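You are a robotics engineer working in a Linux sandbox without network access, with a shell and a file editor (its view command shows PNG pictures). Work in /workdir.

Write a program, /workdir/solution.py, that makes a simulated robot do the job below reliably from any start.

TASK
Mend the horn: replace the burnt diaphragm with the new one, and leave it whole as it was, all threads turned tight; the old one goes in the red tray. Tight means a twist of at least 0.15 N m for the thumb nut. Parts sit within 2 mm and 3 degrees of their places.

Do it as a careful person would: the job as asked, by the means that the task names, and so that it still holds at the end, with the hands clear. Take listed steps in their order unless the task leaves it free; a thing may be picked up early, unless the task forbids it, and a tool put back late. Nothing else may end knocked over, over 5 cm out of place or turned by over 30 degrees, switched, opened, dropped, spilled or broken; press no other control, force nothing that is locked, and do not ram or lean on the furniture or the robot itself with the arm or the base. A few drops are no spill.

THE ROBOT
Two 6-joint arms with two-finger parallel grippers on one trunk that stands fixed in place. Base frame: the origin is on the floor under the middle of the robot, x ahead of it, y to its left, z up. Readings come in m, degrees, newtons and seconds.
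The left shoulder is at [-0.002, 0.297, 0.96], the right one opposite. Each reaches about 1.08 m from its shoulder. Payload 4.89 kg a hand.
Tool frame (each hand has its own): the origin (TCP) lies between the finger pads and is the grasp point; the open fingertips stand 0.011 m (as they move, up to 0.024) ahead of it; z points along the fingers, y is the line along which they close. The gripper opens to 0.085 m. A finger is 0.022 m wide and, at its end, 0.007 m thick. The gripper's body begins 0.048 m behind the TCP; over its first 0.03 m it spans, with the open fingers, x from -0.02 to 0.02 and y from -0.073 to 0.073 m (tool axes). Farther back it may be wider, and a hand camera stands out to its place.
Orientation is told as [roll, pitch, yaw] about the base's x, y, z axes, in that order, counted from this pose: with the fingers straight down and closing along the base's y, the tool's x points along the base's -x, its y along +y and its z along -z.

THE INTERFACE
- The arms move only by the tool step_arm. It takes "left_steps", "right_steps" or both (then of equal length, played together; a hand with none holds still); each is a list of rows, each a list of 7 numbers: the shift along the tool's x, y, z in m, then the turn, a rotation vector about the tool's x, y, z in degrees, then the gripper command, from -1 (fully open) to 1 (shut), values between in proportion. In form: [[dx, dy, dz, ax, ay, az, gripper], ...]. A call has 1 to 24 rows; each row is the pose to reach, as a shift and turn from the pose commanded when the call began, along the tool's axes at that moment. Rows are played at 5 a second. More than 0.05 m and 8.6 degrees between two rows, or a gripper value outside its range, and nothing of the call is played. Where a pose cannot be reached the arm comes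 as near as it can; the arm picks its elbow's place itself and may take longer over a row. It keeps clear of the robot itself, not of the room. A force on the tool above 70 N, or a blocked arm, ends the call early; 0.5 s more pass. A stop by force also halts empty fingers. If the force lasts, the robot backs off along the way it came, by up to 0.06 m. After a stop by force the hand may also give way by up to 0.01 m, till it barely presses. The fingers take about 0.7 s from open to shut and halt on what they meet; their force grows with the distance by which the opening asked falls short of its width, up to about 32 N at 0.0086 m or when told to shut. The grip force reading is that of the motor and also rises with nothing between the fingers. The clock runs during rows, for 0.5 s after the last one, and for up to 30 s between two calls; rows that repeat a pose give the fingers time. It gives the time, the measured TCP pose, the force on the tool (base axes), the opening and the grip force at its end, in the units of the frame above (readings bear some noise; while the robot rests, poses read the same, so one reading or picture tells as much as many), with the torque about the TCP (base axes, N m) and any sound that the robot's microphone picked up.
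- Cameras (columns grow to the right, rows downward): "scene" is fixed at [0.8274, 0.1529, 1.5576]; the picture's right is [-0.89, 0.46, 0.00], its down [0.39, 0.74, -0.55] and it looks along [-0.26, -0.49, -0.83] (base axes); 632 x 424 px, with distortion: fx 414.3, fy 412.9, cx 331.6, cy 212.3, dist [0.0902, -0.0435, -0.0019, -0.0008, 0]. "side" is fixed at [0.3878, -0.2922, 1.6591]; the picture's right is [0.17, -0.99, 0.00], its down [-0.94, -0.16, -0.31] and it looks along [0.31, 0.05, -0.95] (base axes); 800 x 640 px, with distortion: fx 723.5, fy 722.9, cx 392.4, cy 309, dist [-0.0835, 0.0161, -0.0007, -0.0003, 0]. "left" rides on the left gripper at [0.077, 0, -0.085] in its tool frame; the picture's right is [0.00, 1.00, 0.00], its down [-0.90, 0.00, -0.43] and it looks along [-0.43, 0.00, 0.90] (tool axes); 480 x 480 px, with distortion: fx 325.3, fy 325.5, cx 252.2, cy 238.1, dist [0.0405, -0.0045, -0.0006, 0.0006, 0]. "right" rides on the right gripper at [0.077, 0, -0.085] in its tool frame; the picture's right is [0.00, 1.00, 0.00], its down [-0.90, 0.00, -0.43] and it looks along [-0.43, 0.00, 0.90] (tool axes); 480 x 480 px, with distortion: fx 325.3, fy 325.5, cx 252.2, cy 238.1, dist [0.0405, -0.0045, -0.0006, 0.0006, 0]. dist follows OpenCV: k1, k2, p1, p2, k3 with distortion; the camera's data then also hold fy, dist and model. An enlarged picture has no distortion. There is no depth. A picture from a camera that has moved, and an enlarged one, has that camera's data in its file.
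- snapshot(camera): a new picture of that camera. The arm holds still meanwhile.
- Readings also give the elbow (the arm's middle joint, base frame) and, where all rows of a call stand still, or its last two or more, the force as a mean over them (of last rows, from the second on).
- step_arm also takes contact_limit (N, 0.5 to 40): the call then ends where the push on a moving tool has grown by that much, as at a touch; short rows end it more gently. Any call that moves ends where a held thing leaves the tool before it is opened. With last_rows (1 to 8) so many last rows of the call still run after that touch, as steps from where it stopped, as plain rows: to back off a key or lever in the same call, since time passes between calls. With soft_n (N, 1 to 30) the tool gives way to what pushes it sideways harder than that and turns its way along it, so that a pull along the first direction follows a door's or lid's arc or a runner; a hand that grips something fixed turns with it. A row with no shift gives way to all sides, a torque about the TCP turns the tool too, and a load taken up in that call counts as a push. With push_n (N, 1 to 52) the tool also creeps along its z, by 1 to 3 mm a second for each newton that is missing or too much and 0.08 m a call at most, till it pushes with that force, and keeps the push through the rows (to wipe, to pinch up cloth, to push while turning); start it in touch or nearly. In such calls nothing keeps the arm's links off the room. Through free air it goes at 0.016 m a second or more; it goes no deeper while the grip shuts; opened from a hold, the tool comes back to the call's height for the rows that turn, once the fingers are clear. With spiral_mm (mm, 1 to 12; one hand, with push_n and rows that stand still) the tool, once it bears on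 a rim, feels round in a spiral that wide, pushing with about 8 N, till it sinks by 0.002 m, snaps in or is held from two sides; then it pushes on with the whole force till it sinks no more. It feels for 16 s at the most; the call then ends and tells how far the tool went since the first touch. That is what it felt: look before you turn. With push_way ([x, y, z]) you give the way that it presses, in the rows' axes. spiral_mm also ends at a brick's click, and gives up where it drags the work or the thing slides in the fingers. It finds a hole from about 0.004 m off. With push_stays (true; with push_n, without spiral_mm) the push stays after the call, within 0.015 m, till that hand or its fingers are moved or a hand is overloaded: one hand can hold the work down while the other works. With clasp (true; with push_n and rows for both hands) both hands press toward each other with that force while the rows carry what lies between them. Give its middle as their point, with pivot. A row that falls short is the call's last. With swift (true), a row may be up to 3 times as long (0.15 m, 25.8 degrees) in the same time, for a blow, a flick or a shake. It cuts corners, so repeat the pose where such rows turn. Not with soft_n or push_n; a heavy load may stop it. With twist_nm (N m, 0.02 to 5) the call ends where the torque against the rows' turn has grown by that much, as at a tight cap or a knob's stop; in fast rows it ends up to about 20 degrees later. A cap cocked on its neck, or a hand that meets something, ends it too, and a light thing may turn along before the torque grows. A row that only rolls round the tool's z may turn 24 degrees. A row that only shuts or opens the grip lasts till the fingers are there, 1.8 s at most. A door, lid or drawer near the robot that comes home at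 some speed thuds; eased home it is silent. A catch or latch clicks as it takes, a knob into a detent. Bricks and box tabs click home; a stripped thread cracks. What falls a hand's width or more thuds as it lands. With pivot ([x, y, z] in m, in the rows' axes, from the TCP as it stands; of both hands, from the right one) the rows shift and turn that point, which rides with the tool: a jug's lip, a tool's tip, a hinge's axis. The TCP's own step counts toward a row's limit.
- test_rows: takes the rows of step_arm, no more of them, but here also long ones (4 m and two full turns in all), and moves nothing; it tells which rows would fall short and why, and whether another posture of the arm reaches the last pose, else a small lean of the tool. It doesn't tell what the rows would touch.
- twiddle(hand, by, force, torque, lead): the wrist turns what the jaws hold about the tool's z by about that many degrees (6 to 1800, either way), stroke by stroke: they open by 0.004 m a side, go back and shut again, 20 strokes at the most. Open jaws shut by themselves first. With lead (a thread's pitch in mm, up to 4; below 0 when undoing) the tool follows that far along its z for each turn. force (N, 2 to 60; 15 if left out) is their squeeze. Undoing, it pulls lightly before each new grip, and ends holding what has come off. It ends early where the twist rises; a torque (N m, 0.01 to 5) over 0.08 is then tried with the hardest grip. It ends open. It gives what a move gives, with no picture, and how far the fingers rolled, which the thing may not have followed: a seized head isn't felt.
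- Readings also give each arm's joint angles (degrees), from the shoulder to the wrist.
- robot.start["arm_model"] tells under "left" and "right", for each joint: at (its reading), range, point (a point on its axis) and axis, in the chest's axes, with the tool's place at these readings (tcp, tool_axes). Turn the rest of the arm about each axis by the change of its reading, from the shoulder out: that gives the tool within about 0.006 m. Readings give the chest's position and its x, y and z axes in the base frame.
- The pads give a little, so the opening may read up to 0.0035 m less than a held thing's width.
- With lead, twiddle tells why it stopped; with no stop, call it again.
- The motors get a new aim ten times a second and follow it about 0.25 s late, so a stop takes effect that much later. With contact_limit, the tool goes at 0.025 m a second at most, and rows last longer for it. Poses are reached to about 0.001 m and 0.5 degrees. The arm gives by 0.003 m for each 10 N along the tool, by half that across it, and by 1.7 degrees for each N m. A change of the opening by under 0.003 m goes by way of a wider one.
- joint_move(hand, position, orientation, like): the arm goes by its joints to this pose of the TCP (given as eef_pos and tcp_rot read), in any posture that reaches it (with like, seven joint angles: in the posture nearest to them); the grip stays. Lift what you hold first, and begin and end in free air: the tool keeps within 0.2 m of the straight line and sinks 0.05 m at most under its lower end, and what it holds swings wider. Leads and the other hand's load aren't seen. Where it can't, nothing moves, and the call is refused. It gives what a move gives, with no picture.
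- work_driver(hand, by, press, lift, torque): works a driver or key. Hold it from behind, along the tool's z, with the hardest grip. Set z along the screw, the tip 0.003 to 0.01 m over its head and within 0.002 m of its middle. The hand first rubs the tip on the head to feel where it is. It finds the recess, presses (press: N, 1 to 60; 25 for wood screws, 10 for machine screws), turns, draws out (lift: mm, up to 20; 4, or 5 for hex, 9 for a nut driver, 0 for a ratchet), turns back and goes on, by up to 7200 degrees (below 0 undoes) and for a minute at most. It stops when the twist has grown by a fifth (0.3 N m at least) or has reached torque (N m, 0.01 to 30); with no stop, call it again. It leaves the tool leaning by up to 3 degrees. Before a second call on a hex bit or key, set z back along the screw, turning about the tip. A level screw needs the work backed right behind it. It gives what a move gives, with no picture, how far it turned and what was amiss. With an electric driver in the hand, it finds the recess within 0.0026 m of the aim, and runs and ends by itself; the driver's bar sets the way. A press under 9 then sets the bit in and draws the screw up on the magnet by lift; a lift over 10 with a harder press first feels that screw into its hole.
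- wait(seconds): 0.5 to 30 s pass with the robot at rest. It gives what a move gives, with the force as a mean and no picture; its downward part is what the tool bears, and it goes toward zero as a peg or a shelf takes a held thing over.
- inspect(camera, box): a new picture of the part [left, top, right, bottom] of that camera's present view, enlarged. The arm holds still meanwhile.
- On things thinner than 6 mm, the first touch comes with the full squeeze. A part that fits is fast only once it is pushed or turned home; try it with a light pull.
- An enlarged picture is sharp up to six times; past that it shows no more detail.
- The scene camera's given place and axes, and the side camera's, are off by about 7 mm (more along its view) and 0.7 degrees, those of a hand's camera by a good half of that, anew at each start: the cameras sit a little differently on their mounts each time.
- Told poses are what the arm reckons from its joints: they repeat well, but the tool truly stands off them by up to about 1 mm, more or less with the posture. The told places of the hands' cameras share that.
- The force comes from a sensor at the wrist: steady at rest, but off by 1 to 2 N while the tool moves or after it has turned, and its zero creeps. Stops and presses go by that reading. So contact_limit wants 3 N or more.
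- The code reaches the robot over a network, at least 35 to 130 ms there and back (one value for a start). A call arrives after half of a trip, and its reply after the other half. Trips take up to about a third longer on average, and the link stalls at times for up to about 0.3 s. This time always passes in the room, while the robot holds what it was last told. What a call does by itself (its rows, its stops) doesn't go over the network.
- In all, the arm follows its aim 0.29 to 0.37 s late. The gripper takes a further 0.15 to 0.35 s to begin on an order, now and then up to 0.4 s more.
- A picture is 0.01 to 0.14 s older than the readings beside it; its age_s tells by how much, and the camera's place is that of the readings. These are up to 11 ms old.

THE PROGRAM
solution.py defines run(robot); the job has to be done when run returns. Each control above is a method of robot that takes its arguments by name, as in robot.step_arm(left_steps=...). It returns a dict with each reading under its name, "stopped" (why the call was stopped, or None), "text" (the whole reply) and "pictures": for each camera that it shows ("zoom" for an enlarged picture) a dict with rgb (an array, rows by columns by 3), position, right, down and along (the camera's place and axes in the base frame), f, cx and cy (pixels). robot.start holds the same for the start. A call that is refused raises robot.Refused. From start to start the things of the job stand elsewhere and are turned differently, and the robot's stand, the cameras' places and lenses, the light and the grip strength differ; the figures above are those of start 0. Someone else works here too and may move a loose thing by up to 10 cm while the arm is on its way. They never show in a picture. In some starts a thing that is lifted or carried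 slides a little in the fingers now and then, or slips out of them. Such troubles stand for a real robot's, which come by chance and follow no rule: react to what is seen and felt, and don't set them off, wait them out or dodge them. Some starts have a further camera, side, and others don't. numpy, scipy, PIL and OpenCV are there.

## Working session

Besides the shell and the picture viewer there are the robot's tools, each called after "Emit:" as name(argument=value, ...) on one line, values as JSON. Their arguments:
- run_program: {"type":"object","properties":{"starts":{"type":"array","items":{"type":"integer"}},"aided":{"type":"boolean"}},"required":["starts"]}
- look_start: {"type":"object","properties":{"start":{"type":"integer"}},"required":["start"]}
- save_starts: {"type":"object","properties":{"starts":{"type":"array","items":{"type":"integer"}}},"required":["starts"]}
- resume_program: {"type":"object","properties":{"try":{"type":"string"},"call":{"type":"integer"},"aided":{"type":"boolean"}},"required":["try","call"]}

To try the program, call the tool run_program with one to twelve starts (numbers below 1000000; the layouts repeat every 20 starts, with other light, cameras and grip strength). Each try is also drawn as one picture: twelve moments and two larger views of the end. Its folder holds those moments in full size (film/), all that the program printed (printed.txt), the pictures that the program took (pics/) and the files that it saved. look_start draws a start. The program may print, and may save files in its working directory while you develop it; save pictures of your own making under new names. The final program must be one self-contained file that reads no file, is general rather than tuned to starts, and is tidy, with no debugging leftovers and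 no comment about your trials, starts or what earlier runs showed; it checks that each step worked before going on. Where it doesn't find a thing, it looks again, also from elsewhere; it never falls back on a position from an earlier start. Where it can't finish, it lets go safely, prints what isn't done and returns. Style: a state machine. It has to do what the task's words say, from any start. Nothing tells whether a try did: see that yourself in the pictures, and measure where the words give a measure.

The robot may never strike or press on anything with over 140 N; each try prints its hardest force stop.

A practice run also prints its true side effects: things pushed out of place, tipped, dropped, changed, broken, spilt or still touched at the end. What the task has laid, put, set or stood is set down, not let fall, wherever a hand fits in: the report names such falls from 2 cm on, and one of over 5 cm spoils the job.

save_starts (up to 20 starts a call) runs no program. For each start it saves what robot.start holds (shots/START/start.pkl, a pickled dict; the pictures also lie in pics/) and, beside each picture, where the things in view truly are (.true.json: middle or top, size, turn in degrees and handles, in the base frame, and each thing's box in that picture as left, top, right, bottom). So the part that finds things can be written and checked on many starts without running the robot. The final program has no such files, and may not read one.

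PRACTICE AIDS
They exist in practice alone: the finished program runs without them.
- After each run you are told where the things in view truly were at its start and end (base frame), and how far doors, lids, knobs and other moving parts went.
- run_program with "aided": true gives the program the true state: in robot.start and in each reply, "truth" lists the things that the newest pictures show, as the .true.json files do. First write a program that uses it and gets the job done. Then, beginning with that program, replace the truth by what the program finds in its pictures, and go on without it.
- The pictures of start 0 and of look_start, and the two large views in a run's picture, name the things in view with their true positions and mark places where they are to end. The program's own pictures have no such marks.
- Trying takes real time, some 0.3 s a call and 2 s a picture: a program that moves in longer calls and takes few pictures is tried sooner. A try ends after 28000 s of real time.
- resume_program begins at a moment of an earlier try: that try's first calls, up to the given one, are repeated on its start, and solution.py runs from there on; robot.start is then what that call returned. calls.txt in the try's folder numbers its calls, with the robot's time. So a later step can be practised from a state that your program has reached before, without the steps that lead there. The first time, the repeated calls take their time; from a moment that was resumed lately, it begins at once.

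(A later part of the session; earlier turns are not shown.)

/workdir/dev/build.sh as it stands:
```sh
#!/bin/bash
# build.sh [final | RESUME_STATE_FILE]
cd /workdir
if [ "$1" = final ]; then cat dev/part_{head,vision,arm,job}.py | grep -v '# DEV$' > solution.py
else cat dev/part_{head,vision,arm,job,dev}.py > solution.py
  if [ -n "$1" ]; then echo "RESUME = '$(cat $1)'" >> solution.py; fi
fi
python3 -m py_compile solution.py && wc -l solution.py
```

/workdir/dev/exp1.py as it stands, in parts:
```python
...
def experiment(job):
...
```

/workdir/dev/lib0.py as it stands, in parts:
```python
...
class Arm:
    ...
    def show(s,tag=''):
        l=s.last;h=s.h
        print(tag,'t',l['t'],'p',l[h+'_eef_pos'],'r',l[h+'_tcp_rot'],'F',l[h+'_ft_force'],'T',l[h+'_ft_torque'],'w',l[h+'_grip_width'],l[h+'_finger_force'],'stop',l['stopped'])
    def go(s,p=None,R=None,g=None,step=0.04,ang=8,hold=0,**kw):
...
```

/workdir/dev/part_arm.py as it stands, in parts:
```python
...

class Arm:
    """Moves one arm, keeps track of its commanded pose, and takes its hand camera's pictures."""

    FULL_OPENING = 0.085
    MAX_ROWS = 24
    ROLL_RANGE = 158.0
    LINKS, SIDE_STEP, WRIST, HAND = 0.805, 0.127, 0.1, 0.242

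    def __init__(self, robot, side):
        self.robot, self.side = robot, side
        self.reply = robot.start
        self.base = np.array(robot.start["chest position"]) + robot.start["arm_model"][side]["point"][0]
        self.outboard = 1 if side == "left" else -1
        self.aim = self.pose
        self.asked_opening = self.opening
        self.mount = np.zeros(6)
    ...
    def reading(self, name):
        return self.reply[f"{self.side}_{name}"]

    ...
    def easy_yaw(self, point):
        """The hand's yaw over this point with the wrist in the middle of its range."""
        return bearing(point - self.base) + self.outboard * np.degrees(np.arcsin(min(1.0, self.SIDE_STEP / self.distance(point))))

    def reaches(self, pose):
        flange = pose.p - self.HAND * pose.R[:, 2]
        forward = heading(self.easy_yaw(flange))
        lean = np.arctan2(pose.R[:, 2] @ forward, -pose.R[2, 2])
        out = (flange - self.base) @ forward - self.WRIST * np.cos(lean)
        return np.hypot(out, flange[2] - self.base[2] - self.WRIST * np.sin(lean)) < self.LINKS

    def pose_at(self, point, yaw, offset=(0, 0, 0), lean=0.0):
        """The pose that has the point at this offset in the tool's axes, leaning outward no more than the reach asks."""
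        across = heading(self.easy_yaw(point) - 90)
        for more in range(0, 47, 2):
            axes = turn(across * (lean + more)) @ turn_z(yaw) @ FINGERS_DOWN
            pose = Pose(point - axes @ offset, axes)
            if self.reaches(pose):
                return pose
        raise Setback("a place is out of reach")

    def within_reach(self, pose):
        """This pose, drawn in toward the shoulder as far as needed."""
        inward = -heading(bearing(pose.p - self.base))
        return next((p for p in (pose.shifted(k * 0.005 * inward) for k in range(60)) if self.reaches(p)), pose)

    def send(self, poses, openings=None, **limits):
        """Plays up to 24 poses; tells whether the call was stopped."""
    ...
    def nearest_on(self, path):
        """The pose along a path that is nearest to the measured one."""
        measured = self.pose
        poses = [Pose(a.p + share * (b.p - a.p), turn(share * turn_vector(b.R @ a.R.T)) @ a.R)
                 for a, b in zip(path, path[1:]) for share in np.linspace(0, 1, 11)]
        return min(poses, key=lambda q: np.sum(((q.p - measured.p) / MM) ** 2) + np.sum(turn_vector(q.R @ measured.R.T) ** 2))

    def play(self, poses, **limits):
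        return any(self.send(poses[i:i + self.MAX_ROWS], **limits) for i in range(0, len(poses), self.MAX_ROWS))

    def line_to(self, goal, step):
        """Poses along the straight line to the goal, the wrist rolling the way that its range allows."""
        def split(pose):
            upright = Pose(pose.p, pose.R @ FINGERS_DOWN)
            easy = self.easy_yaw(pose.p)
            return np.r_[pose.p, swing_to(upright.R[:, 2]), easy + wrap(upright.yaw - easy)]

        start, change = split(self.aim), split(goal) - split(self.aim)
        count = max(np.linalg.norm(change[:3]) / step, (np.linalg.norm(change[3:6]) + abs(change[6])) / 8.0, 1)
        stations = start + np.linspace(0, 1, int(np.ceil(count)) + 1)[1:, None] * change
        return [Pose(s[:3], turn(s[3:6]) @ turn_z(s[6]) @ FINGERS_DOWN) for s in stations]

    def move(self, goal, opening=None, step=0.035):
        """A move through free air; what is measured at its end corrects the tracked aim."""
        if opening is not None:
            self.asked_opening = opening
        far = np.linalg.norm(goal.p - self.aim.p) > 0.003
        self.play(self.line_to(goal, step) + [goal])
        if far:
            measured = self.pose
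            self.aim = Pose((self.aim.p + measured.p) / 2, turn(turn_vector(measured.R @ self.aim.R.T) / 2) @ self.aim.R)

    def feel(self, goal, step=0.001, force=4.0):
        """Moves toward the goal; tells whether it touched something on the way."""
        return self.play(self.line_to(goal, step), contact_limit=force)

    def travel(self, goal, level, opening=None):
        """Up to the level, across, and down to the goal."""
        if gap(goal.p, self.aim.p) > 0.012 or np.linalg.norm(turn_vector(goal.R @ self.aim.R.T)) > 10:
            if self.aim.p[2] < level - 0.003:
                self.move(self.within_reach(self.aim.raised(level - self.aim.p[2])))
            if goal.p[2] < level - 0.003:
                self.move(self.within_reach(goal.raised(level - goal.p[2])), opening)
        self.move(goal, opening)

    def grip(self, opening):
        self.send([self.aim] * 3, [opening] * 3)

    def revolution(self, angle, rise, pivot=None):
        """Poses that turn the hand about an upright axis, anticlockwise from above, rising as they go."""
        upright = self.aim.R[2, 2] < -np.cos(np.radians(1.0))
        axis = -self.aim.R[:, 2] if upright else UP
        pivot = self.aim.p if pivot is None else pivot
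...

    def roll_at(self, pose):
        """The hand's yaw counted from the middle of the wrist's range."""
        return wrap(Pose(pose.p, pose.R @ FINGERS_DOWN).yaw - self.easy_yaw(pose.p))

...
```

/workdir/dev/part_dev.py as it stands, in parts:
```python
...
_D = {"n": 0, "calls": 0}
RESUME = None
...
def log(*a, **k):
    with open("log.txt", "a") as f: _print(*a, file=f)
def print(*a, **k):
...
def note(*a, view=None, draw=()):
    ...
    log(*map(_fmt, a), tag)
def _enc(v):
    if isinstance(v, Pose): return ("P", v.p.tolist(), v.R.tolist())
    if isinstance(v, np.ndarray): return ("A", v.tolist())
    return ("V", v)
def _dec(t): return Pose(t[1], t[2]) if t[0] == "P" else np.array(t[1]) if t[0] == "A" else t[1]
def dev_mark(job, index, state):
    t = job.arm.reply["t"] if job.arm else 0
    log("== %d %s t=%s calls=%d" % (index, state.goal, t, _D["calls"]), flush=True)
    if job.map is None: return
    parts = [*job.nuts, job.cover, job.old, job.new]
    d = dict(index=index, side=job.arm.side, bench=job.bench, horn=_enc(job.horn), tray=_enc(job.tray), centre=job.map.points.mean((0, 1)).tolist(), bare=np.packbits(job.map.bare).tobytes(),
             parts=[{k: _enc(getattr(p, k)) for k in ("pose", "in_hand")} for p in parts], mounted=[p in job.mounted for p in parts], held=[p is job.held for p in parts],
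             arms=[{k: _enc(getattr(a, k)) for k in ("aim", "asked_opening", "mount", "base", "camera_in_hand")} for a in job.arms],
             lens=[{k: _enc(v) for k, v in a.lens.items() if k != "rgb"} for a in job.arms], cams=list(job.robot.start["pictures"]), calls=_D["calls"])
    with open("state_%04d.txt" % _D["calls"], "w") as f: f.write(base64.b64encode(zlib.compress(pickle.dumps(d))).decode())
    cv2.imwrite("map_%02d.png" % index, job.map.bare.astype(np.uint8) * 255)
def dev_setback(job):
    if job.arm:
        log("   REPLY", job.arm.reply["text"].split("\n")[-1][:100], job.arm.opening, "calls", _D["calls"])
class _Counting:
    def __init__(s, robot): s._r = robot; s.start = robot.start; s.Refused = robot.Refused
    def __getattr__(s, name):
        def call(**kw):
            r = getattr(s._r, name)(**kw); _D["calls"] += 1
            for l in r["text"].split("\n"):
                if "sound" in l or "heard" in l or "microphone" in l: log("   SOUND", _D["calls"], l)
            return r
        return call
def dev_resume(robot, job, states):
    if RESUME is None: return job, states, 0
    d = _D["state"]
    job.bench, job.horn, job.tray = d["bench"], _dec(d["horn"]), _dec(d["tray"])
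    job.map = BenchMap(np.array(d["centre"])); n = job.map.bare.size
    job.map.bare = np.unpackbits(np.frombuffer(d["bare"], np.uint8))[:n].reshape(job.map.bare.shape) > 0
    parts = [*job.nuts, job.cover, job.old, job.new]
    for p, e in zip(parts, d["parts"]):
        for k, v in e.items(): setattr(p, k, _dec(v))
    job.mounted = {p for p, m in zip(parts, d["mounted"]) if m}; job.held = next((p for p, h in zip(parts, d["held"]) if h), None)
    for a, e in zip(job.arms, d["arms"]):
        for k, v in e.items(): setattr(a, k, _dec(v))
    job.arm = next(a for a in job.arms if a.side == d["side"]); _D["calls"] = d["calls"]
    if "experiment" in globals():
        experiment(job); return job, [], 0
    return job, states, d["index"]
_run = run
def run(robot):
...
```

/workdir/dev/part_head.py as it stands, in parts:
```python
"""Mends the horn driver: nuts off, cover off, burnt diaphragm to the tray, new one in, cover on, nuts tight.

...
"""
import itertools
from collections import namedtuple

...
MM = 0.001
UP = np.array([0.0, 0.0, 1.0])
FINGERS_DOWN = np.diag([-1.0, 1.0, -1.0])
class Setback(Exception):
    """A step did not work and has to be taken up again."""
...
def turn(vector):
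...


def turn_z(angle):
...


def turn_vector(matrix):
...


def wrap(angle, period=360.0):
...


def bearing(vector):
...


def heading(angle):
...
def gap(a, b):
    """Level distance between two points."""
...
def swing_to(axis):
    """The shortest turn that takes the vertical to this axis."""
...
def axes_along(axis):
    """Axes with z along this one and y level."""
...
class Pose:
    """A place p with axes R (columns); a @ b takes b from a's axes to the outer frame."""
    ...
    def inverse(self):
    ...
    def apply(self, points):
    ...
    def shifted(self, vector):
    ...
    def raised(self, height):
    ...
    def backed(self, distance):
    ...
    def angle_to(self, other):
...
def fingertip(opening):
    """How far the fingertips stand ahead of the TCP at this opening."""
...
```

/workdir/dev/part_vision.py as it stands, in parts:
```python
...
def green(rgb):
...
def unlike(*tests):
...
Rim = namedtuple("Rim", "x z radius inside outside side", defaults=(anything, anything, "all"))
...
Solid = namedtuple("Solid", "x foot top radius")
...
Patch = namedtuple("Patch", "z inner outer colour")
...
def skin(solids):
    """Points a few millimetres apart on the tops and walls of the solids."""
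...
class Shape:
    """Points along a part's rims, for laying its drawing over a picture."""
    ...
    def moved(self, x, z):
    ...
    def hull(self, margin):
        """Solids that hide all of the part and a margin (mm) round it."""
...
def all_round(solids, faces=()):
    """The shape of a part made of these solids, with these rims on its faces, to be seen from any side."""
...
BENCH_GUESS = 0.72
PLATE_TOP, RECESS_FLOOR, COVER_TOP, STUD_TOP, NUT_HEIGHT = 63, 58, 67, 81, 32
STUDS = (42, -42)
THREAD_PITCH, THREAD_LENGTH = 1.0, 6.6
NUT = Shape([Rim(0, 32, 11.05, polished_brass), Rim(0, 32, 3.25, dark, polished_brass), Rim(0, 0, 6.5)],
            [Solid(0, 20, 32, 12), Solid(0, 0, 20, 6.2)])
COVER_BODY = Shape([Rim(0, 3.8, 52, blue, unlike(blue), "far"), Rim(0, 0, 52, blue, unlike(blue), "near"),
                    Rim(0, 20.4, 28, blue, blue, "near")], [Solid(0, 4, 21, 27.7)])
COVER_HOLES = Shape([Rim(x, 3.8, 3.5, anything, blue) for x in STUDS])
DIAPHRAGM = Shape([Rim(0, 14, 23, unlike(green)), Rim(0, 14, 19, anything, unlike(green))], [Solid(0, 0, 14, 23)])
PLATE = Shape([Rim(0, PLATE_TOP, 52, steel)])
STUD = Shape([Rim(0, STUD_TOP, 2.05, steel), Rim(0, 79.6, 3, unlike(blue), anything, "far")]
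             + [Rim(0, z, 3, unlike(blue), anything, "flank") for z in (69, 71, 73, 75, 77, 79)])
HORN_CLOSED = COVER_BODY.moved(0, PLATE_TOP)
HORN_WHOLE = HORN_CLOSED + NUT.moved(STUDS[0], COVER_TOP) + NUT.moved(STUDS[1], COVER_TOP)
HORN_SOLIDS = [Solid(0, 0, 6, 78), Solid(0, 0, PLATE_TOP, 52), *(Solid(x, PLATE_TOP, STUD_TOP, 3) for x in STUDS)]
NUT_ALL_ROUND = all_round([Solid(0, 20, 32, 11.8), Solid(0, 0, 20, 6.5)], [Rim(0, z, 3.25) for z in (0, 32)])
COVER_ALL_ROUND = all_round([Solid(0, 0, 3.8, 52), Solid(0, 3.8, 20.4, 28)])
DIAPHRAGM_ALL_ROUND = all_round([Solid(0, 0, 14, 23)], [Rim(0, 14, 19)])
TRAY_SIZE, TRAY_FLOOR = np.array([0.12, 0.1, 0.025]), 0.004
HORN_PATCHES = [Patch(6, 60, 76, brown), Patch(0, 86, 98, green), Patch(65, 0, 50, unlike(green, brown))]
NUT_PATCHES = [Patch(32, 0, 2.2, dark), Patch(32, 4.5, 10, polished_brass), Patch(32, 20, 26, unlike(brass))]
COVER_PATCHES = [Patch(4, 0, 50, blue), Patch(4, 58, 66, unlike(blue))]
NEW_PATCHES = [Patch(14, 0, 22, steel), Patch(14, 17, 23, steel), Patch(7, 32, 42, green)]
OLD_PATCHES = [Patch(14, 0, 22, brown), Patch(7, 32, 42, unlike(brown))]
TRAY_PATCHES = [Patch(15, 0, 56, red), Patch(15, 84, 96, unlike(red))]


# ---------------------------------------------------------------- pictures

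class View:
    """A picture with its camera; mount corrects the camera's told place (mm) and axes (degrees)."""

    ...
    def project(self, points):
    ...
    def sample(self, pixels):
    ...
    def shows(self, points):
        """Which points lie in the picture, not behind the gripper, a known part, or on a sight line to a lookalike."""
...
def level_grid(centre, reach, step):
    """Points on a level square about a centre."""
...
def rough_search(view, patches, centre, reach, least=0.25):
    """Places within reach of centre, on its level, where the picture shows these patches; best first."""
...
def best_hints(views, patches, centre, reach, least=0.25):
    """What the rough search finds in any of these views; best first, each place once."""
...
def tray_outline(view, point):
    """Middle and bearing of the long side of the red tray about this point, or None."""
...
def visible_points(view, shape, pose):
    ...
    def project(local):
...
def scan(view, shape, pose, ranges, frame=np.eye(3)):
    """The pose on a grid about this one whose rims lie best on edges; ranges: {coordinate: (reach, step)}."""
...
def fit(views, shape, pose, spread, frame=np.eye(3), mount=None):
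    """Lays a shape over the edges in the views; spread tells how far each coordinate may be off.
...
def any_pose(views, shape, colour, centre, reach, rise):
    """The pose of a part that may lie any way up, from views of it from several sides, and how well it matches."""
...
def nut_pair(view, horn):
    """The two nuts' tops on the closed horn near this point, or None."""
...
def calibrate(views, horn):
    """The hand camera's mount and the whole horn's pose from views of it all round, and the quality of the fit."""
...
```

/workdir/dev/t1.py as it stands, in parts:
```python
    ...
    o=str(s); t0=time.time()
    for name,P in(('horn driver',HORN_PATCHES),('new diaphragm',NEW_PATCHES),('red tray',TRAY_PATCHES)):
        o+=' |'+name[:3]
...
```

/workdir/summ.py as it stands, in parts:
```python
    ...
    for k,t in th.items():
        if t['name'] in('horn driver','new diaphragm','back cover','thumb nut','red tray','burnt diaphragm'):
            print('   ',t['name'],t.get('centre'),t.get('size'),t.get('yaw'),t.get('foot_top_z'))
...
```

```bash
cd /workdir; python3 - <<'E'
p='/workdir/dev/part_vision.py'; s=open(p).read()
s=s.replace("DIAPHRAGM_ALL_ROUND = all_round([Solid(0, 0, 14, 23)], [Rim(0, 14, 19)])","DIAPHRAGM_ALL_ROUND = all_round([Solid(0, 0, 14, 23)], [Rim(0, 14, 19), Rim(0, 19, 0.5)])")
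s=s.replace('''

# ---------------------------------------------------------------- pictures
''','''

def blot(colour, inner, outer):
    """Patches for a thing of this colour that lies any way up, between these radii in size."""
    return [Patch(10, 0, inner, colour), Patch(10, outer, outer + 8, unlike(colour))]


# ---------------------------------------------------------------- pictures
''')
s=s.replace('''COVER_PATCHES = [Patch(4, 0, 50, blue), Patch(4, 58, 66, unlike(blue))]
''','').replace('''OLD_PATCHES = [Patch(14, 0, 22, brown), Patch(7, 32, 42, unlike(brown))]
''','')
open(p,'w').write(s)

p='/workdir/dev/part_arm.py'; s=open(p).read()
s=s.replace('''class Arm:
''','''@functools.lru_cache(maxsize=16)
def hand_balls(opening):
    """Balls (x, y, z, radius) that fill the fingers, the gripper and its camera, in the tool's axes."""
    tip, half = fingertip(opening) / MM, opening / 2 / MM
    finger = [(x, half + y, tip - 0.5, 0.5) for x in (-10.5, 10.5) for y in (0.5, 6.5)]
    finger += [(x, half + 3.5, tip - back, 3.6) for x in (-7.4, 0, 7.4) for back in range(4, 38, 6)]
    finger += [(x, half + y, tip - back, radius) for x in (-5, 5) for y, back, radius in ((8, 40, 10), (14, 55, 15))]
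    body = [(0, y, -68, 25) for y in range(-52, 53, 26)] + [(0, 0, z, 48) for z in (-115, -150, -185)]
    fittings = [(-45, 0, -125, 26), (55, 0, -108, 20), (82, 0, -96, 30)]
    return np.array([(x, side * y, z, radius) for x, y, z, radius in finger for side in (1, -1)] + body + fittings) * MM


class Arm:
''')
s=s.replace('''    LINKS, SIDE_STEP, WRIST, HAND = 0.805, 0.127, 0.1, 0.242
''','''    LINKS, SIDE_STEP, WRIST, HAND, JOINT_RADIUS = 0.805, 0.127, 0.1, 0.242, 0.075
''')
a=s.index("    def reaches(self, pose):"); b=s.index("    def pose_at(")
s=s[:a]+'''    def wrist(self, pose):
        """The middles of the wrist's three joints, from the hand back to the forearm."""
        last = pose.p - self.HAND * pose.R[:, 2]
        left = heading(self.easy_yaw(last) + 90)
        ahead = np.cross(pose.R[:, 2], left)
        middle = last - self.WRIST * ahead / np.linalg.norm(ahead)
        return np.array([last, middle, middle + self.outboard * self.SIDE_STEP * left])

    def reaches(self, pose):
        return np.linalg.norm(self.wrist(pose)[2] - self.base) < self.LINKS

    def can_take(self, pose):
        """Whether the arm is neither stretched nor folded in this pose, and its wrist has roll to spare."""
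        last, middle, first = self.wrist(pose)
        x, y, _ = (middle - last) @ pose.R
        return 0.3 < np.linalg.norm(first - self.base) < self.LINKS and max(abs(bearing([x, y])), abs(self.roll_at(pose))) < self.ROLL_RANGE

    def balls(self, pose, opening):
        """Middles and radii of balls that fill the hand and the wrist in this pose."""
        hand = hand_balls(round(opening, 4))
        return np.vstack([pose.apply(hand[:, :3]), self.wrist(pose)]), np.r_[hand[:, 3], [self.JOINT_RADIUS] * 3]

'''+s[b:]
s=s.replace('''    def pose_at(self, point, yaw, offset=(0, 0, 0), lean=0.0):''','''    def upright_at(self, point, offset):
        """The pose with the fingers straight down that has the point at this offset in the tool's axes, as near as the reach allows."""
        axes = turn_z(self.easy_yaw(point)) @ FINGERS_DOWN
        return self.within_reach(Pose(point - axes @ offset, axes))

    def pose_at(self, point, yaw, offset=(0, 0, 0), lean=0.0):''')
s=s.replace("for k in range(60)) if self.reaches(p)), pose)","for k in range(100)) if self.reaches(p)), pose)")
s=s.replace('''    def line_to(self, goal, step):
        """Poses along the straight line to the goal, the wrist rolling the way that its range allows."""''','''    def line(self, first, goal, step):
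        """Poses along the straight line to the goal, the wrist rolling the way that its range allows."""''')
s=s.replace("start, change = split(self.aim), split(goal) - split(self.aim)","start, change = split(first), split(goal) - split(first)")
s=s.replace("self.line_to(goal, step)","self.line(self.aim, goal, step)")
a=s.index("    def travel(self"); b=s.index("    def grip(self")
s=s[:a]+'''    def at_level(self, pose, level):
        """This pose, raised to the level if it is below it."""
        return self.within_reach(pose.raised(level - pose.p[2])) if pose.p[2] < level - 0.003 else pose

    def is_near(self, goal):
        return gap(goal.p, self.aim.p) < 0.012 and self.aim.angle_to(goal) < 10

    def travel(self, goal, level, opening=None):
        """Up to the level, across, and down to the goal."""
        if not self.is_near(goal):
            if self.at_level(self.aim, level) is not self.aim:
                self.move(self.at_level(self.aim, level))
            if self.at_level(goal, level) is not goal:
                self.move(self.at_level(goal, level), opening)
        self.move(goal, opening)

'''+s[b:]
s=s.replace('''    def roll_at(self, pose):''','''    def twist_at(self, roll, rise=0.0):
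        """Rolls the wrist to this angle; gives the reading of the torque about the vertical there."""
        self.play(self.revolution(roll - self.roll, rise) or [self.aim])
        return self.reading("ft_torque")[2]

    def roll_at(self, pose):''')
s=s.replace("np.sum(turn_vector(q.R @ measured.R.T) ** 2))","measured.angle_to(q) ** 2)")
open(p,'w').write(s)
p='/workdir/dev/part_head.py'; s=open(p).read()
s=s.replace("import itertools\nfrom collections import namedtuple","import functools\nimport itertools\nfrom collections import Counter, namedtuple")
open(p,'w').write(s)
E
cat > dev/part_bench.py <<'E'
# ---------------------------------------------------------------- things on the bench

# A kind of part. drawing: its rims from above; body: from any side; width, waist, depth (mm): the fingers close on
# that width at that height of it and reach so far past; room (mm): the bare bench that it wants round it;
# rock (degrees): how far it may lean when it is let go.
Kind = namedtuple("Kind", "drawing body width waist depth room rock")
NUT_KIND = Kind(NUT, NUT_ALL_ROUND, 23.4, 26, 6.5, 55, 4)
COVER_KIND = Kind(COVER_BODY + COVER_HOLES, COVER_ALL_ROUND, 56, 12, 5, 82, 10)
DIAPHRAGM_KIND = Kind(DIAPHRAGM, DIAPHRAGM_ALL_ROUND, 46, 10, 3.2, 70, 25)

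# A pose of the hand with the width between its fingers, and how awkward it is.
Grip = namedtuple("Grip", "cost hand width")

SPREAD = 0.014
MOST_LEAN = 62.0
REGRIP_COST = 100.0


class Part:
    """A loose part, and where it was last seen; lost means that this is no more than a guess."""

    def __init__(self, name, kind, colour, sizes):
        self.name, self.kind, self.colour = name, kind, colour
        self.drawing, self.body, self.patches = kind.drawing, kind.body, blot(colour, *sizes)
        self.skin = skin(kind.body.solids)
        self.width, self.room = kind.width * MM, kind.room * MM
        self.pose, self.lost, self.in_hand = None, False, None
        self.failed_grips = []

    def hand_for(self, pose, axes, aside=0.0, depth=None, waist=None, width=None):
        """The hand's pose with these axes that has the part's waist on the pads, aside of their middle line (mm)."""
        waist, depth = self.kind.waist if waist is None else waist, self.kind.depth if depth is None else depth
        on_pads = np.array([aside * MM, 0, fingertip(width or self.width) - depth * MM])
        return Pose(pose.apply(waist * MM * UP) - axes @ on_pads, axes)

    def grips(self, pose):
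        """Ways to grip the part where it lies: across its axis at any pitch of the hand, or by its two ends."""
        flat = self.kind is COVER_KIND
        spins = [spin + half for spin in (-30, -15, 0, 15, 30) for half in (0, 180)] if flat else range(0, 360, 15)
        pitches = np.arange(-15, 16, 7.5) if flat else np.arange(-150, 151, 7.5)
        length = 2 * self.body.middle[2]
        holds = [([0, pitch, 0], 0 if pitch == 0 else 1 + (abs(pitch) > MOST_LEAN) + (abs(pitch) > 140), None, self.width) for pitch in pitches]
        holds += [] if flat else [([roll, 0, 0], 2.3, length / 2 / MM, length) for roll in (90, -90)]
        for vector, regrips, waist, width in holds:
            turned = FINGERS_DOWN @ turn(vector)
            for axes in ((pose.R if flat else axes_along(pose.R[:, 2])) @ turn_z(spin) @ turned for spin in spins):
                lean, slope = np.degrees([np.arccos(np.clip(-axes[2, 2], -1, 1)), np.arcsin(min(1.0, abs(axes[2, 1])))])
                if lean < MOST_LEAN and slope < 40:
                    for aside, depth in itertools.product([0] if flat else [0, 7, -7], [self.kind.depth, 2]):
                        hand = self.hand_for(pose, axes, aside, depth, waist, width)
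                        tried = sum(hand.angle_to(other) < 25 and gap(hand.p, other.p) < 0.02 for other in self.failed_grips)
                        cost = REGRIP_COST * regrips + 0.6 * max(lean, 0.9 * abs(vector[1]) * (regrips == 1)) + slope
                        yield Grip(cost + 2 * abs(aside) + 25 * (depth == 2) + 70 * tried, hand, width)

    def placings(self, spot, yaws, width):
        """Ways to lay the held part on a spot: standing if its grip allows, else on its side, else on its head."""
        axis = self.in_hand.R[:, 2]
        fingertips = hand_balls(round(width, 4))[:8, :3]
        for lean in wrap(np.degrees(np.arctan2(axis[0], -axis[2])) + np.arange(0, 360, 7.5)):
            hand = Pose(np.zeros(3), FINGERS_DOWN @ turn([0, lean, 0]))
            held = hand @ self.in_hand
            rock = abs(wrap(held.tilt, 90))
            if abs(lean) < MOST_LEAN and rock < self.kind.rock:
                lowest = min(held.apply(self.body.points)[:, 2].min(), hand.apply(fingertips)[:, 2].min() - 0.0025)
                hand = hand.shifted([*-held.apply(self.body.middle)[:2], -lowest])
                cost = 1.5 * REGRIP_COST * round(held.tilt / 90) + 5 * rock + 0.6 * abs(lean)
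                yield from (Grip(cost, Pose(spot, turn_z(yaw)) @ hand, width) for yaw in yaws)


class BenchMap:
    """Where the bench was bare when last seen, and where it has never been."""

    STEP = 0.004
    TALLEST = 0.27

    def __init__(self, centre):
        self.points = level_grid(centre, 0.6, self.STEP)
        self.seen, self.bare, self.ever_bare = (np.zeros(self.points.shape[:2], bool) for _ in range(3))

    def update(self, view):
        seen = view.shows(self.points)
        bare = green(view.sample(view.project(self.points))) | ~seen
        bare = cv2.morphologyEx(bare.astype(np.uint8), cv2.MORPH_CLOSE, np.ones((3, 3))) > 0
        self.bare[seen] = bare[seen]
        self.seen |= seen
        self.ever_bare |= self.bare

    def distances(self, point):
        return np.linalg.norm((self.points - point)[..., :2], axis=-1)

    def at(self, layer, point):
        return layer.flat[self.distances(point).argmin()]

    def occupy(self, point, radius):
        self.bare[self.distances(point) < radius] = False

    def depth_in(self, mask):
        return cv2.distanceTransform(mask.astype(np.uint8), cv2.DIST_L2, 5) * self.STEP

    def large_parts(self, mask, area):
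        mask = cv2.morphologyEx(mask.astype(np.uint8), cv2.MORPH_OPEN, np.ones((3, 3)))
        _, labels, stats, _ = cv2.connectedComponentsWithStats(mask)
        return (stats[labels, cv2.CC_STAT_AREA] * self.STEP ** 2 > area) & (mask > 0)

    def top(self):
        """The bench's top, as far as it has been seen."""
        cells = cv2.findNonZero(self.large_parts(self.ever_bare, 0.01).astype(np.uint8))
        top = np.zeros(self.bare.shape, np.uint8)
        return top > 0 if cells is None else cv2.fillConvexPoly(top, cv2.convexHull(cells), 1) > 0

    def foreign(self, known):
        """Large things on the bench, other than those at the known places; they may be tall."""
        unexplained = np.all([self.distances(point) > 0.105 for point in known], axis=0)
        return self.large_parts(self.top() & self.seen & ~self.ever_bare & unexplained, 0.004)

    def towers(self, mask):
        """Points that fill the space over these cells."""
        feet = self.points[::3, ::3][cv2.dilate(mask.astype(np.uint8), np.ones((3, 3)))[::3, ::3] > 0]
        return np.concatenate([feet + height * UP for height in np.arange(0.01, self.TALLEST + 0.01, 0.02)])


def tray_walls():
    ticks = np.linspace(-0.5, 0.5, 41)
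    ring = [(a, b) for t in ticks for side in (-0.5, 0.5) for a, b in ((t, side), (side, t))]
    return np.array([(a, b, share) for a, b in ring for share in np.linspace(0.2, 1, 6)]) * TRAY_SIZE


class Obstacles:
    """The bench's level and points on the things that stand on it."""

    def __init__(self, points, level):
        self.tree, self.level = cKDTree(points), level

    def clearance(self, middles, radii):
        distances = np.minimum(self.tree.query(middles, distance_upper_bound=0.12)[0], middles[:, 2] - self.level)
        return float((distances - radii).min())


E
cat > dev/part_job.py <<'E'
# ---------------------------------------------------------------- the job

class Job:
    CARRY_HEIGHTS = (0.16, 0.2, 0.26, 0.33)
    SURVEY_HEIGHT = 0.32
    HOVER = 0.045
    ENOUGH_EDGES, ENOUGH_MATCH = 0.6, 0.9
    TIGHT, AIMED_TWIST = 0.17, 0.23

    def __init__(self, robot):
        self.robot = robot
        self.arms = [Arm(robot, "left"), Arm(robot, "right")]
        self.arm = None
        self.bench = BENCH_GUESS
        self.map = None
        self.horn, self.tray = None, None
        self.horn_skin, self.tray_skin = skin(HORN_SOLIDS), tray_walls()
        self.nuts = [Part(f"thumb nut {k + 1}", NUT_KIND, polished_brass, (8, 26)) for k in range(2)]
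        self.cover = Part("back cover", COVER_KIND, blue, (36, 60))
        self.old = Part("burnt diaphragm", DIAPHRAGM_KIND, burnt, (14, 30))
        self.new = Part("new diaphragm", DIAPHRAGM_KIND, steel, (14, 30))
        self.parts = [*self.nuts, self.cover, self.old, self.new]
        self.mounted = {self.cover, self.old, *self.nuts}
        self.held, self.grip_width = None, 0.0

    # ---- where things are

    def on_bench(self, point):
        return np.array([point[0], point[1], self.bench])

    def seat_of(self, part):
        """Where a part belongs on the horn."""
        if part in self.nuts:
            return self.horn @ Pose(np.array([STUDS[self.nuts.index(part)], 0, COVER_TOP]) * MM)
        return self.horn.raised((PLATE_TOP if part is self.cover else RECESS_FLOOR) * MM)

    def other_parts(self, part):
        """The other parts whose places are known, each with its pose."""
        return [(other, self.seat_of(other) if other in self.mounted else other.pose) for other in self.parts
                if other not in (part, self.held) and (other in self.mounted or other.pose and not other.lost)]

    def foreign(self):
        return self.map.foreign([pose.p for pose in (self.horn, self.tray) if pose])

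    def obstacles(self, part):
        """Everything but this part."""
        points = [self.horn.apply(self.horn_skin), self.map.towers(self.foreign())]
        points += [pose.apply(other.skin) for other, pose in self.other_parts(part)]
        points += [self.tray.apply(self.tray_skin)] if self.tray else []
        return Obstacles(np.concatenate(points), self.bench)

    def across_studs(self):
        """The hand's yaw that closes the fingers across the line of the studs."""
        easy = self.arm.easy_yaw(self.horn.p)
        return easy + wrap(self.horn.yaw - easy, 180)

    # ---- moving

    def travel(self, goal, opening=None):
        """Goes to the goal by way of the lowest level at which the hand and its load pass clear of everything."""
        def clearance(pose):
            middles, radii = self.arm.balls(pose, opening or self.arm.opening)
            load = (pose @ self.held.in_hand).apply(self.held.body.points[::3]) if self.held else np.zeros((0, 3))
            return around.clearance(np.vstack([middles, load]), np.r_[radii, np.zeros(len(load))])

        levels = self.bench + np.array(self.CARRY_HEIGHTS)
        level = levels[0]
        if self.map and not self.arm.is_near(goal):
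            around = self.obstacles(self.held)
            wanted = min(0.008, clearance(self.arm.aim), clearance(goal))
            for level in levels:
                way = self.arm.line(self.arm.at_level(self.arm.aim, level), self.arm.at_level(goal, level), 0.02)
                if all(clearance(pose) >= wanted - MM for pose in way):
                    break
            if level > levels[0]: note("   LEVEL", level - self.bench, wanted)  # DEV
        self.arm.travel(goal, level, opening)

    def easiest(self, grips, around, suits=lambda grip: True):
        """The least awkward of these grips that the arm can take with the hand clear of the obstacles, or None."""
        def clearance(pose, opening):
            return around.clearance(*self.arm.balls(pose, opening))

        best = None
        for cost, hand, width in sorted((grip._replace(cost=grip.cost + 0.1 * abs(self.arm.roll_at(grip.hand))) for grip in grips),
                                        key=lambda grip: grip.cost):
            if best and cost >= best.cost:
                break
            if not self.arm.can_take(hand) or clearance(hand, width) < MM:
                continue
            if not all(clearance(hand.backed(back), width + SPREAD) > MM for back in np.arange(0, self.HOVER, 0.01)):
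                continue
            cost += 5 * max(0.0, 9 - clearance(hand.raised(0.008), width + SPREAD) / MM)
            if (best is None or cost < best.cost) and self.arm.can_take(hand.backed(self.HOVER)) and suits(Grip(cost, hand, width)):
                best = Grip(cost, hand, width)
        return best

    # ---- looking

    def with_blockers(self, view):
        if self.held:
            view.blockers.append((self.arm.pose @ self.held.in_hand, self.held.body.hull(2.5)))
        return view

    def snapshot(self):
        view = self.with_blockers(self.arm.snapshot())
        if self.map:
            self.map.update(view)
        return view

    def close_up(self, shape, pose, margin=9):
        return self.arm.close_up(pose.apply(shape.points), margin)

    def stand_over(self, point, offset):
        self.travel(self.arm.upright_at(self.on_bench(point), offset), None if self.held else Arm.FULL_OPENING)

    def overlook(self, point, height):
        """A picture from above with the point well in view."""
        self.stand_over(point, (0.02, 0, height))
        return self.snapshot()

    def outlooks(self):
        """Places round the horn from which to look over the bench."""
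        easy = self.arm.easy_yaw(self.horn.p)
        return [self.horn.p + reach * heading(easy + angle) for reach, angle in ((0.22, 100), (0.1, 180), (0.22, -100))]

    def fixed_views(self):
        for camera in ("scene", "side"):
            if camera in self.robot.start["pictures"]:
                yield View(self.robot.snapshot(camera=camera)["pictures"][camera])

    def is_open_bench(self, point):
        return self.map.at(self.map.top() & ~self.foreign(), point)

    def overviews(self, patches, last):
        """Ever wider looks for a thing, each with its middle: at its last place, all round, where the fixed cameras see it."""
        def places():
            if last is not None:
                yield last.p
            yield from self.outlooks()
            yield from (point for point, _ in best_hints(self.fixed_views(), patches, self.horn.p, 0.6)[:3])

        for place in places():
            if self.arm.distance(place) < 1.1:
                yield self.overlook(place, self.SURVEY_HEIGHT), self.on_bench(place)

    def sightings(self, patches, last):
        for view, place in self.overviews(patches, last):
            yield from (point for point, _ in rough_search(view, patches, place, 0.25, 0.35)[:2])

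    def without_others(self, view, part):
        """The view, set to disregard what the horn hides and what could be taken for the part."""
        view.blockers.append((self.horn, HORN_SOLIDS[1:2]))
        view.lookalikes += [(pose, other.body.hull(3)) for other, pose in self.other_parts(part) if other.colour is part.colour]
        return view

    def hiding_places(self, part):
        """Places, each with a reach, where a part that has been moved or has fallen may lie; likeliest first."""
        on_horn = (self.horn.raised(0.085).p, 0.06)
        from_horn = gap(part.pose.p, self.horn.p) if part.pose else np.inf
        if from_horn < 0.06:
            yield on_horn
        for count, (view, place) in enumerate(self.overviews(part.patches, part.pose)):
            hints = rough_search(self.without_others(view, part), part.patches, place, 0.28, 0.2)
            hints = sorted(hints, key=lambda hint: gap(hint[0], place) - 0.3 * hint[1])
            yield from ((point + 0.02 * UP, 0.03) for point, _ in hints if self.is_open_bench(point))
            if count == 0 and from_horn < 0.2:
                yield on_horn
                yield from ((self.horn.p + 0.075 * heading(angle) + 0.02 * UP, 0.05) for angle in range(0, 360, 72))

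    def locate(self, part):
        """Finds a loose part wherever and however it lies, from three sides and well above everything."""
        part.lost, tried = True, []
        offsets = [(0.03, 0.15), (-0.12, 0.0), (0.03, -0.15)]
        for centre, reach in self.hiding_places(part):
            if any(np.linalg.norm(centre - other) < 0.015 for other in tried):
                continue
            tried.append(centre)
            views = []
            for offset in offsets:
                self.stand_over(centre, (*offset, self.SURVEY_HEIGHT))
                views.append(self.without_others(self.arm.close_up(centre[None], (reach + part.body.radius + 0.012) / MM), part))
            offsets.reverse()
            pose, match = any_pose(views, part.body, part.colour, centre, reach, 0.024)
            dev_views(self, part, views, centre, reach, pose, match)  # DEV
            if match > self.ENOUGH_MATCH:
                stands = pose.tilt < 7 and abs(pose.p[2] - self.bench) < 0.003
                part.pose, part.lost = Pose(self.on_bench(pose.p)) if stands else pose, False
                self.snapshot()
                return
        raise Setback(f"the {part.name} was not found")

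    def measure(self, part, guess):
        """Brings the pose of a part that is right side up near the guess up to date; tells whether it is there."""
        view, axes = self.close_up(part.drawing, guess), guess.R
        if part is self.cover:
            pose, _ = fit([view], COVER_BODY, scan(view, COVER_BODY, guess, {0: (7, 0.7), 1: (7, 0.7)}, axes), [2, 2, 0.2, 0, 0, 0], axes)
            pose = scan(view, COVER_HOLES + Shape(COVER_BODY.rims[2:], COVER_BODY.solids), pose, {5: (90, 0.5)}, axes)
        else:
            pose = scan(view, part.drawing, guess, {0: (7, 0.5), 1: (7, 0.5)}, axes)
        loose = 2.0 * (guess.tilt > 0.1)
        pose, share = fit([view], part.drawing, pose, [2, 2, 0.2 + loose / 2, loose, loose, 2 * (part is self.cover)], axes)
        note("   measure", part.name, pose, share, view=view, draw=[(part.drawing, pose)])  # DEV
        if share > self.ENOUGH_EDGES:
            part.pose, part.lost = pose, False
        return share > self.ENOUGH_EDGES

    def horn_shapes(self):
        """The horn's round body and its two studs or nuts, as it now is."""
        body = HORN_CLOSED if self.cover in self.mounted else PLATE
        first, second = (NUT.moved(x, COVER_TOP) if nut in self.mounted else STUD.moved(x, 0) for nut, x in zip(self.nuts, STUDS))
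        return body, first + second

    def measure_horn(self, yaw_reach):
        """Brings the horn's pose up to date from a close-up; gives the view, or None if it isn't there."""
        body, posts = self.horn_shapes()
        view = self.with_blockers(self.close_up(body + posts, self.horn))
        pose, share = fit([view], body, scan(view, body, self.horn, {0: (7, 0.7), 1: (7, 0.7)}), [2, 2, 0.2, 0, 0, 0])
        pose = scan(view, posts, pose, {5: (yaw_reach, 0.4)})
        pose, _ = fit([view], body + posts, pose, [1, 1, 0.2, 0, 0, 1])
        _, post_share = fit([view], posts, pose, [0.5, 0.5, 0, 0, 0, 0.5])
        note("   horn", pose, share, post_share, view=view, draw=[(body + posts, pose)])  # DEV
        if share < self.ENOUGH_EDGES or post_share < 0.25:
            return None
        self.horn = Pose(self.on_bench(pose.p), pose.R)
        return view

    def look_at_horn(self, viewpoint, opening=None):
        """Measures the horn from viewpoint(), a pose that goes with the horn's; searches for it if it has been moved."""
        self.travel(viewpoint(), opening)
        view = self.measure_horn(8)
        if view:
            return view
        last = self.horn
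        for point in itertools.chain([last.p], self.sightings(HORN_PATCHES, last)):
            self.horn = Pose(point, last.R)
            self.stand_over(point, (0.04, 0, 0.25))
            if self.measure_horn(90):
                self.travel(viewpoint(), opening)
                return self.measure_horn(8) or self.with_blockers(self.close_up(PLATE, self.horn))
            self.horn = last
        raise Setback("the horn was not found")

    def measure_nut(self, nut):
        """The pose of a nut on its stud, at whatever height it has been turned to; None if it isn't there."""
        seat = self.seat_of(nut)
        view = self.close_up(NUT, seat.raised(0.003))
        pose = scan(view, NUT, seat.raised(0.003), {0: (3, 0.5), 1: (3, 0.5), 2: (4, 1)})
        pose, share = fit([view], NUT, pose, [1, 1, 2, 0, 0, 0])
        note("   nut on stud", pose, share, "off seat", np.round((pose.p - seat.p) / MM, 2), view=view, draw=[(NUT, pose)])  # DEV
        return pose if share > self.ENOUGH_EDGES and gap(pose.p, seat.p) < 0.004 else None

    def find_tray(self):
        for guess in itertools.chain([self.tray.p] if self.tray else [], self.sightings(TRAY_PATCHES, self.tray)):
            self.stand_over(guess, (0.03, 0, 0.18))
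            tray = tray_outline(self.snapshot(), guess)
            note("   tray", tray)  # DEV
            if tray:
                self.tray = tray
                return
        raise Setback("the red tray was not found")

    # ---- taking hold

    def upright_grip(self, part, pose, yaw):
        return Grip(0.0, part.hand_for(pose, turn_z(yaw) @ FINGERS_DOWN), part.width)

    def close_on(self, part, grip):
        """Brings the open fingers round a part and shuts them."""
        self.grip_width = grip.width
        self.arm.move(grip.hand.backed(0.03), grip.width + SPREAD)
        if self.arm.feel(grip.hand, step=0.004, force=5):
            self.arm.move(grip.hand.backed(self.HOVER))
            raise Setback(f"the fingers met something beside the {part.name}")
        self.arm.grip(0.0)
        if abs(self.arm.opening - grip.width) > 0.0035:
            note("   opening", self.arm.opening / MM)  # DEV
            self.let_go()
            raise Setback(f"the fingers missed the {part.name}")
        part.in_hand = grip.hand.inverse() @ part.pose

    def lift(self, part, height):
        """Takes up the gripped part; tells whether it came free."""
        start, mounted = self.arm.aim, self.mounted
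        self.held, self.mounted = part, mounted - {part}
        if self.arm.feel(start.raised(height), step=0.002, force=8):
            self.held, self.mounted = None, mounted
            self.arm.move(start)
            return False
        self.check_hold()
        return True

    def still_holds(self):
        return abs(self.arm.opening - self.grip_width) < 0.004

    def check_hold(self):
        if not self.still_holds():
            raise Setback(f"the {self.held.name} has left the fingers")

    def let_go(self):
        """Opens the fingers and draws them back."""
        if self.held:
            self.held.pose, self.held.lost, self.held = self.arm.pose @ self.held.in_hand, True, None
        self.arm.grip(self.grip_width + SPREAD)
        self.arm.move(self.arm.within_reach(self.arm.aim.backed(self.HOVER)), step=0.015)

    def take_stock(self):
        """Notes if the held part has left the fingers, and frees fingers that are shut with no load."""
        if self.arm and self.arm.asked_opening == 0 and not (self.held and self.still_holds()):
            note("   LOST", self.held and self.held.name, "at", self.arm.pose, self.arm.opening / MM)  # DEV
            self.let_go()

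    def hover_over(self, part):
        """Chooses a grip on a loose part and takes the open hand there, short of it."""
        grip = self.easiest(part.grips(part.pose), self.obstacles(part))
        if grip is None:
            raise Setback(f"the hand cannot get at the {part.name}")
        note("   grip", part.name, part.pose, "cost", grip.cost, grip.hand, "in hand", grip.hand.inverse() @ part.pose, grip.width / MM)  # DEV
        self.travel(grip.hand.backed(self.HOVER), grip.width + SPREAD)
        return grip

    def look_closely(self, part):
        if part.pose.tilt > 40:
            return False
        self.hover_over(part)
        return self.measure(part, part.pose)

    def pick(self, part):
        """Takes up a loose part, however it lies."""
        try:
            if part.pose is None or part.lost or not self.look_closely(part):
                self.locate(part)
                self.look_closely(part)
            grip = self.hover_over(part)
            part.failed_grips.append(grip.hand)
            self.close_on(part, grip)
            if not self.lift(part, 0.024 if part.pose.p[2] > self.bench + 0.04 else 0.012):
                raise Setback(f"the {part.name} does not come free")
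            part.failed_grips.clear()
        except Setback:
            part.lost = True
            raise

    def holds_straight(self, limit):
        return -self.held.in_hand.R[2, 2] > np.cos(np.radians(limit))

    def fetch(self, part):
        """Gets a part into the hand, upright along the fingers, laying it down and gripping it anew as often as that takes."""
        for _ in range(6):
            if self.held is None:
                self.pick(part)
            if self.holds_straight(5):
                return
            self.put_down(part)
        raise Setback(f"the {part.name} cannot be set upright")

    def measure_hold(self):
        """Finds how the held part now sits between the fingers; tells whether it could be made out."""
        self.check_hold()
        part, tool = self.held, self.arm.pose
        expected, roll = tool @ part.in_hand, 1.0 * (part is self.cover)
        view = self.close_up(part.drawing, expected)
        pose = scan(view, part.drawing, expected, {0: (3, 0.4), 1: (1.2, 0.4)}, tool.R)
        free, free_share = fit([view], part.drawing, pose, [3, 1, 3, 0.3, 5, roll], tool.R)
        pose, share = fit([view], part.drawing, pose, [1, 1, 0.2, 0, 0, roll], tool.R)
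        note("   hold", part.name, "expected", part.in_hand, "tight", tool.inverse() @ pose, share, "free", tool.inverse() @ free, free_share, view=view, draw=[(part.drawing, pose)])  # DEV
        if share < self.ENOUGH_EDGES or share < free_share - 0.08:
            pose = scan(view, part.drawing, expected, {0: (10, 0.6), 2: (8, 2), 4: (20, 4)}, tool.R)
            pose, share = fit([view], part.drawing, pose, [3, 1, 3, 0.3, 5, 3 * roll], tool.R)
            note("   SLID", tool.inverse() @ pose, share, view=view, draw=[(part.drawing, pose)])  # DEV
        if share > self.ENOUGH_EDGES:
            part.in_hand = tool.inverse() @ pose
        return share > self.ENOUGH_EDGES

    # ---- setting down

    def holding_at(self, point, yaw):
        """The hand's pose that stands the held part upright on this point."""
        axes = turn_z(yaw) @ FINGERS_DOWN
        axes = turn(swing_to(axes @ self.held.in_hand.R[:, 2])).T @ axes
        return Pose(point - axes @ self.held.in_hand.p, axes)

    def touch_down(self, goal, above):
        """Lowers the hand from above the goal until it bears on something; gives the height left."""
        self.arm.move(goal.raised(above), step=0.015)
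        self.check_hold()
        self.arm.feel(goal.raised(-0.005), step=0.0012)
        left = self.arm.pose.p[2] - goal.p[2]
        note("   touch", round(left / MM, 1), "xy off", np.round((self.arm.pose.p - goal.p)[:2] / MM, 1), self.arm.reading("ft_force"))  # DEV
        return left

    def feed_in(self, goal, depth, play):
        """Feeds the held part down into its seat, trying round about if it lands on the rim; tells whether it went in."""
        for offset in [np.zeros(3)] + [play * heading(angle) for angle in (0, 180, 90, 270)]:
            left = self.touch_down(goal.shifted(offset), depth + 0.004)
            for _ in range(3):
                if 0.0015 < left < depth - 0.0012:
                    self.arm.feel(goal.shifted(offset).raised(-0.003), step=0.0012, force=7)
                    left = self.arm.pose.p[2] - goal.p[2]
                    note("   push on", round(left / MM, 1))  # DEV
            self.check_hold()
            if left <= 0.0015:
                return True
            self.arm.move(self.arm.aim.raised(depth + 0.004 - left), step=0.004)
        return False

    def insert(self, part, goal, depth, play):
        """Puts the held part into a seat that takes it by depth, at goal(); where that fails it is laid down to be gripped anew."""
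        for _ in range(2):
            if self.measure_hold() and self.holds_straight(12) and self.feed_in(goal(), depth, play):
                return
        self.put_down(part)
        raise Setback(f"the {part.name} does not go into its seat")

    def free_spots(self, part, count):
        """Bare places on the bench with room round them, near the horn and in easy reach; best first."""
        from_horn, from_arm = self.map.distances(self.horn.p), self.map.distances(self.arm.base)
        room = self.map.depth_in(self.map.bare)
        cost = from_horn - 1.5 * np.minimum(room, part.room + 0.03) - np.minimum(self.map.depth_in(~self.foreign()), 0.16)
        cost[(room < part.room) | (from_horn < 0.15) | (from_arm > 0.8) | (from_arm < 0.42)] = np.inf
        for kept in self.free_spots(self.cover, 1) if part in self.nuts and self.cover in self.mounted else []:
            cost[self.map.distances(kept) < self.cover.room + 0.03] += 1.0
        spots = []
        while len(spots) < count and np.isfinite(cost.min()):
            spots.append(self.map.points[np.unravel_index(cost.argmin(), cost.shape)])
            cost[self.map.distances(spots[-1]) < 0.05] = np.inf
        return spots

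    def placing(self, part, spots, for_good=False):
        """The easiest way to lay the held part on one of the spots; unless it is for good, so that it can be stood up from there."""
        def leads_on(grip):
            pose = grip.hand @ part.in_hand
            wanted = REGRIP_COST * (round(pose.tilt / 90) + 1)
            return for_good or pose.tilt < 45 or self.easiest((g for g in part.grips(pose) if g.cost < wanted), around) is not None

        around = self.obstacles(part)
        grips = [grip._replace(cost=grip.cost + 6 * rank) for rank, spot in enumerate(spots)
                 for grip in part.placings(spot, self.arm.easy_yaw(spot) + np.arange(-150, 151, 15), self.grip_width)]
        return self.easiest(grips, around, leads_on)

    def lay(self, part, spot, for_good=False):
        """Lays the held part on this spot and looks whether it stands there."""
        grip = self.placing(part, [spot], for_good)
        if grip and self.holds_straight(12):
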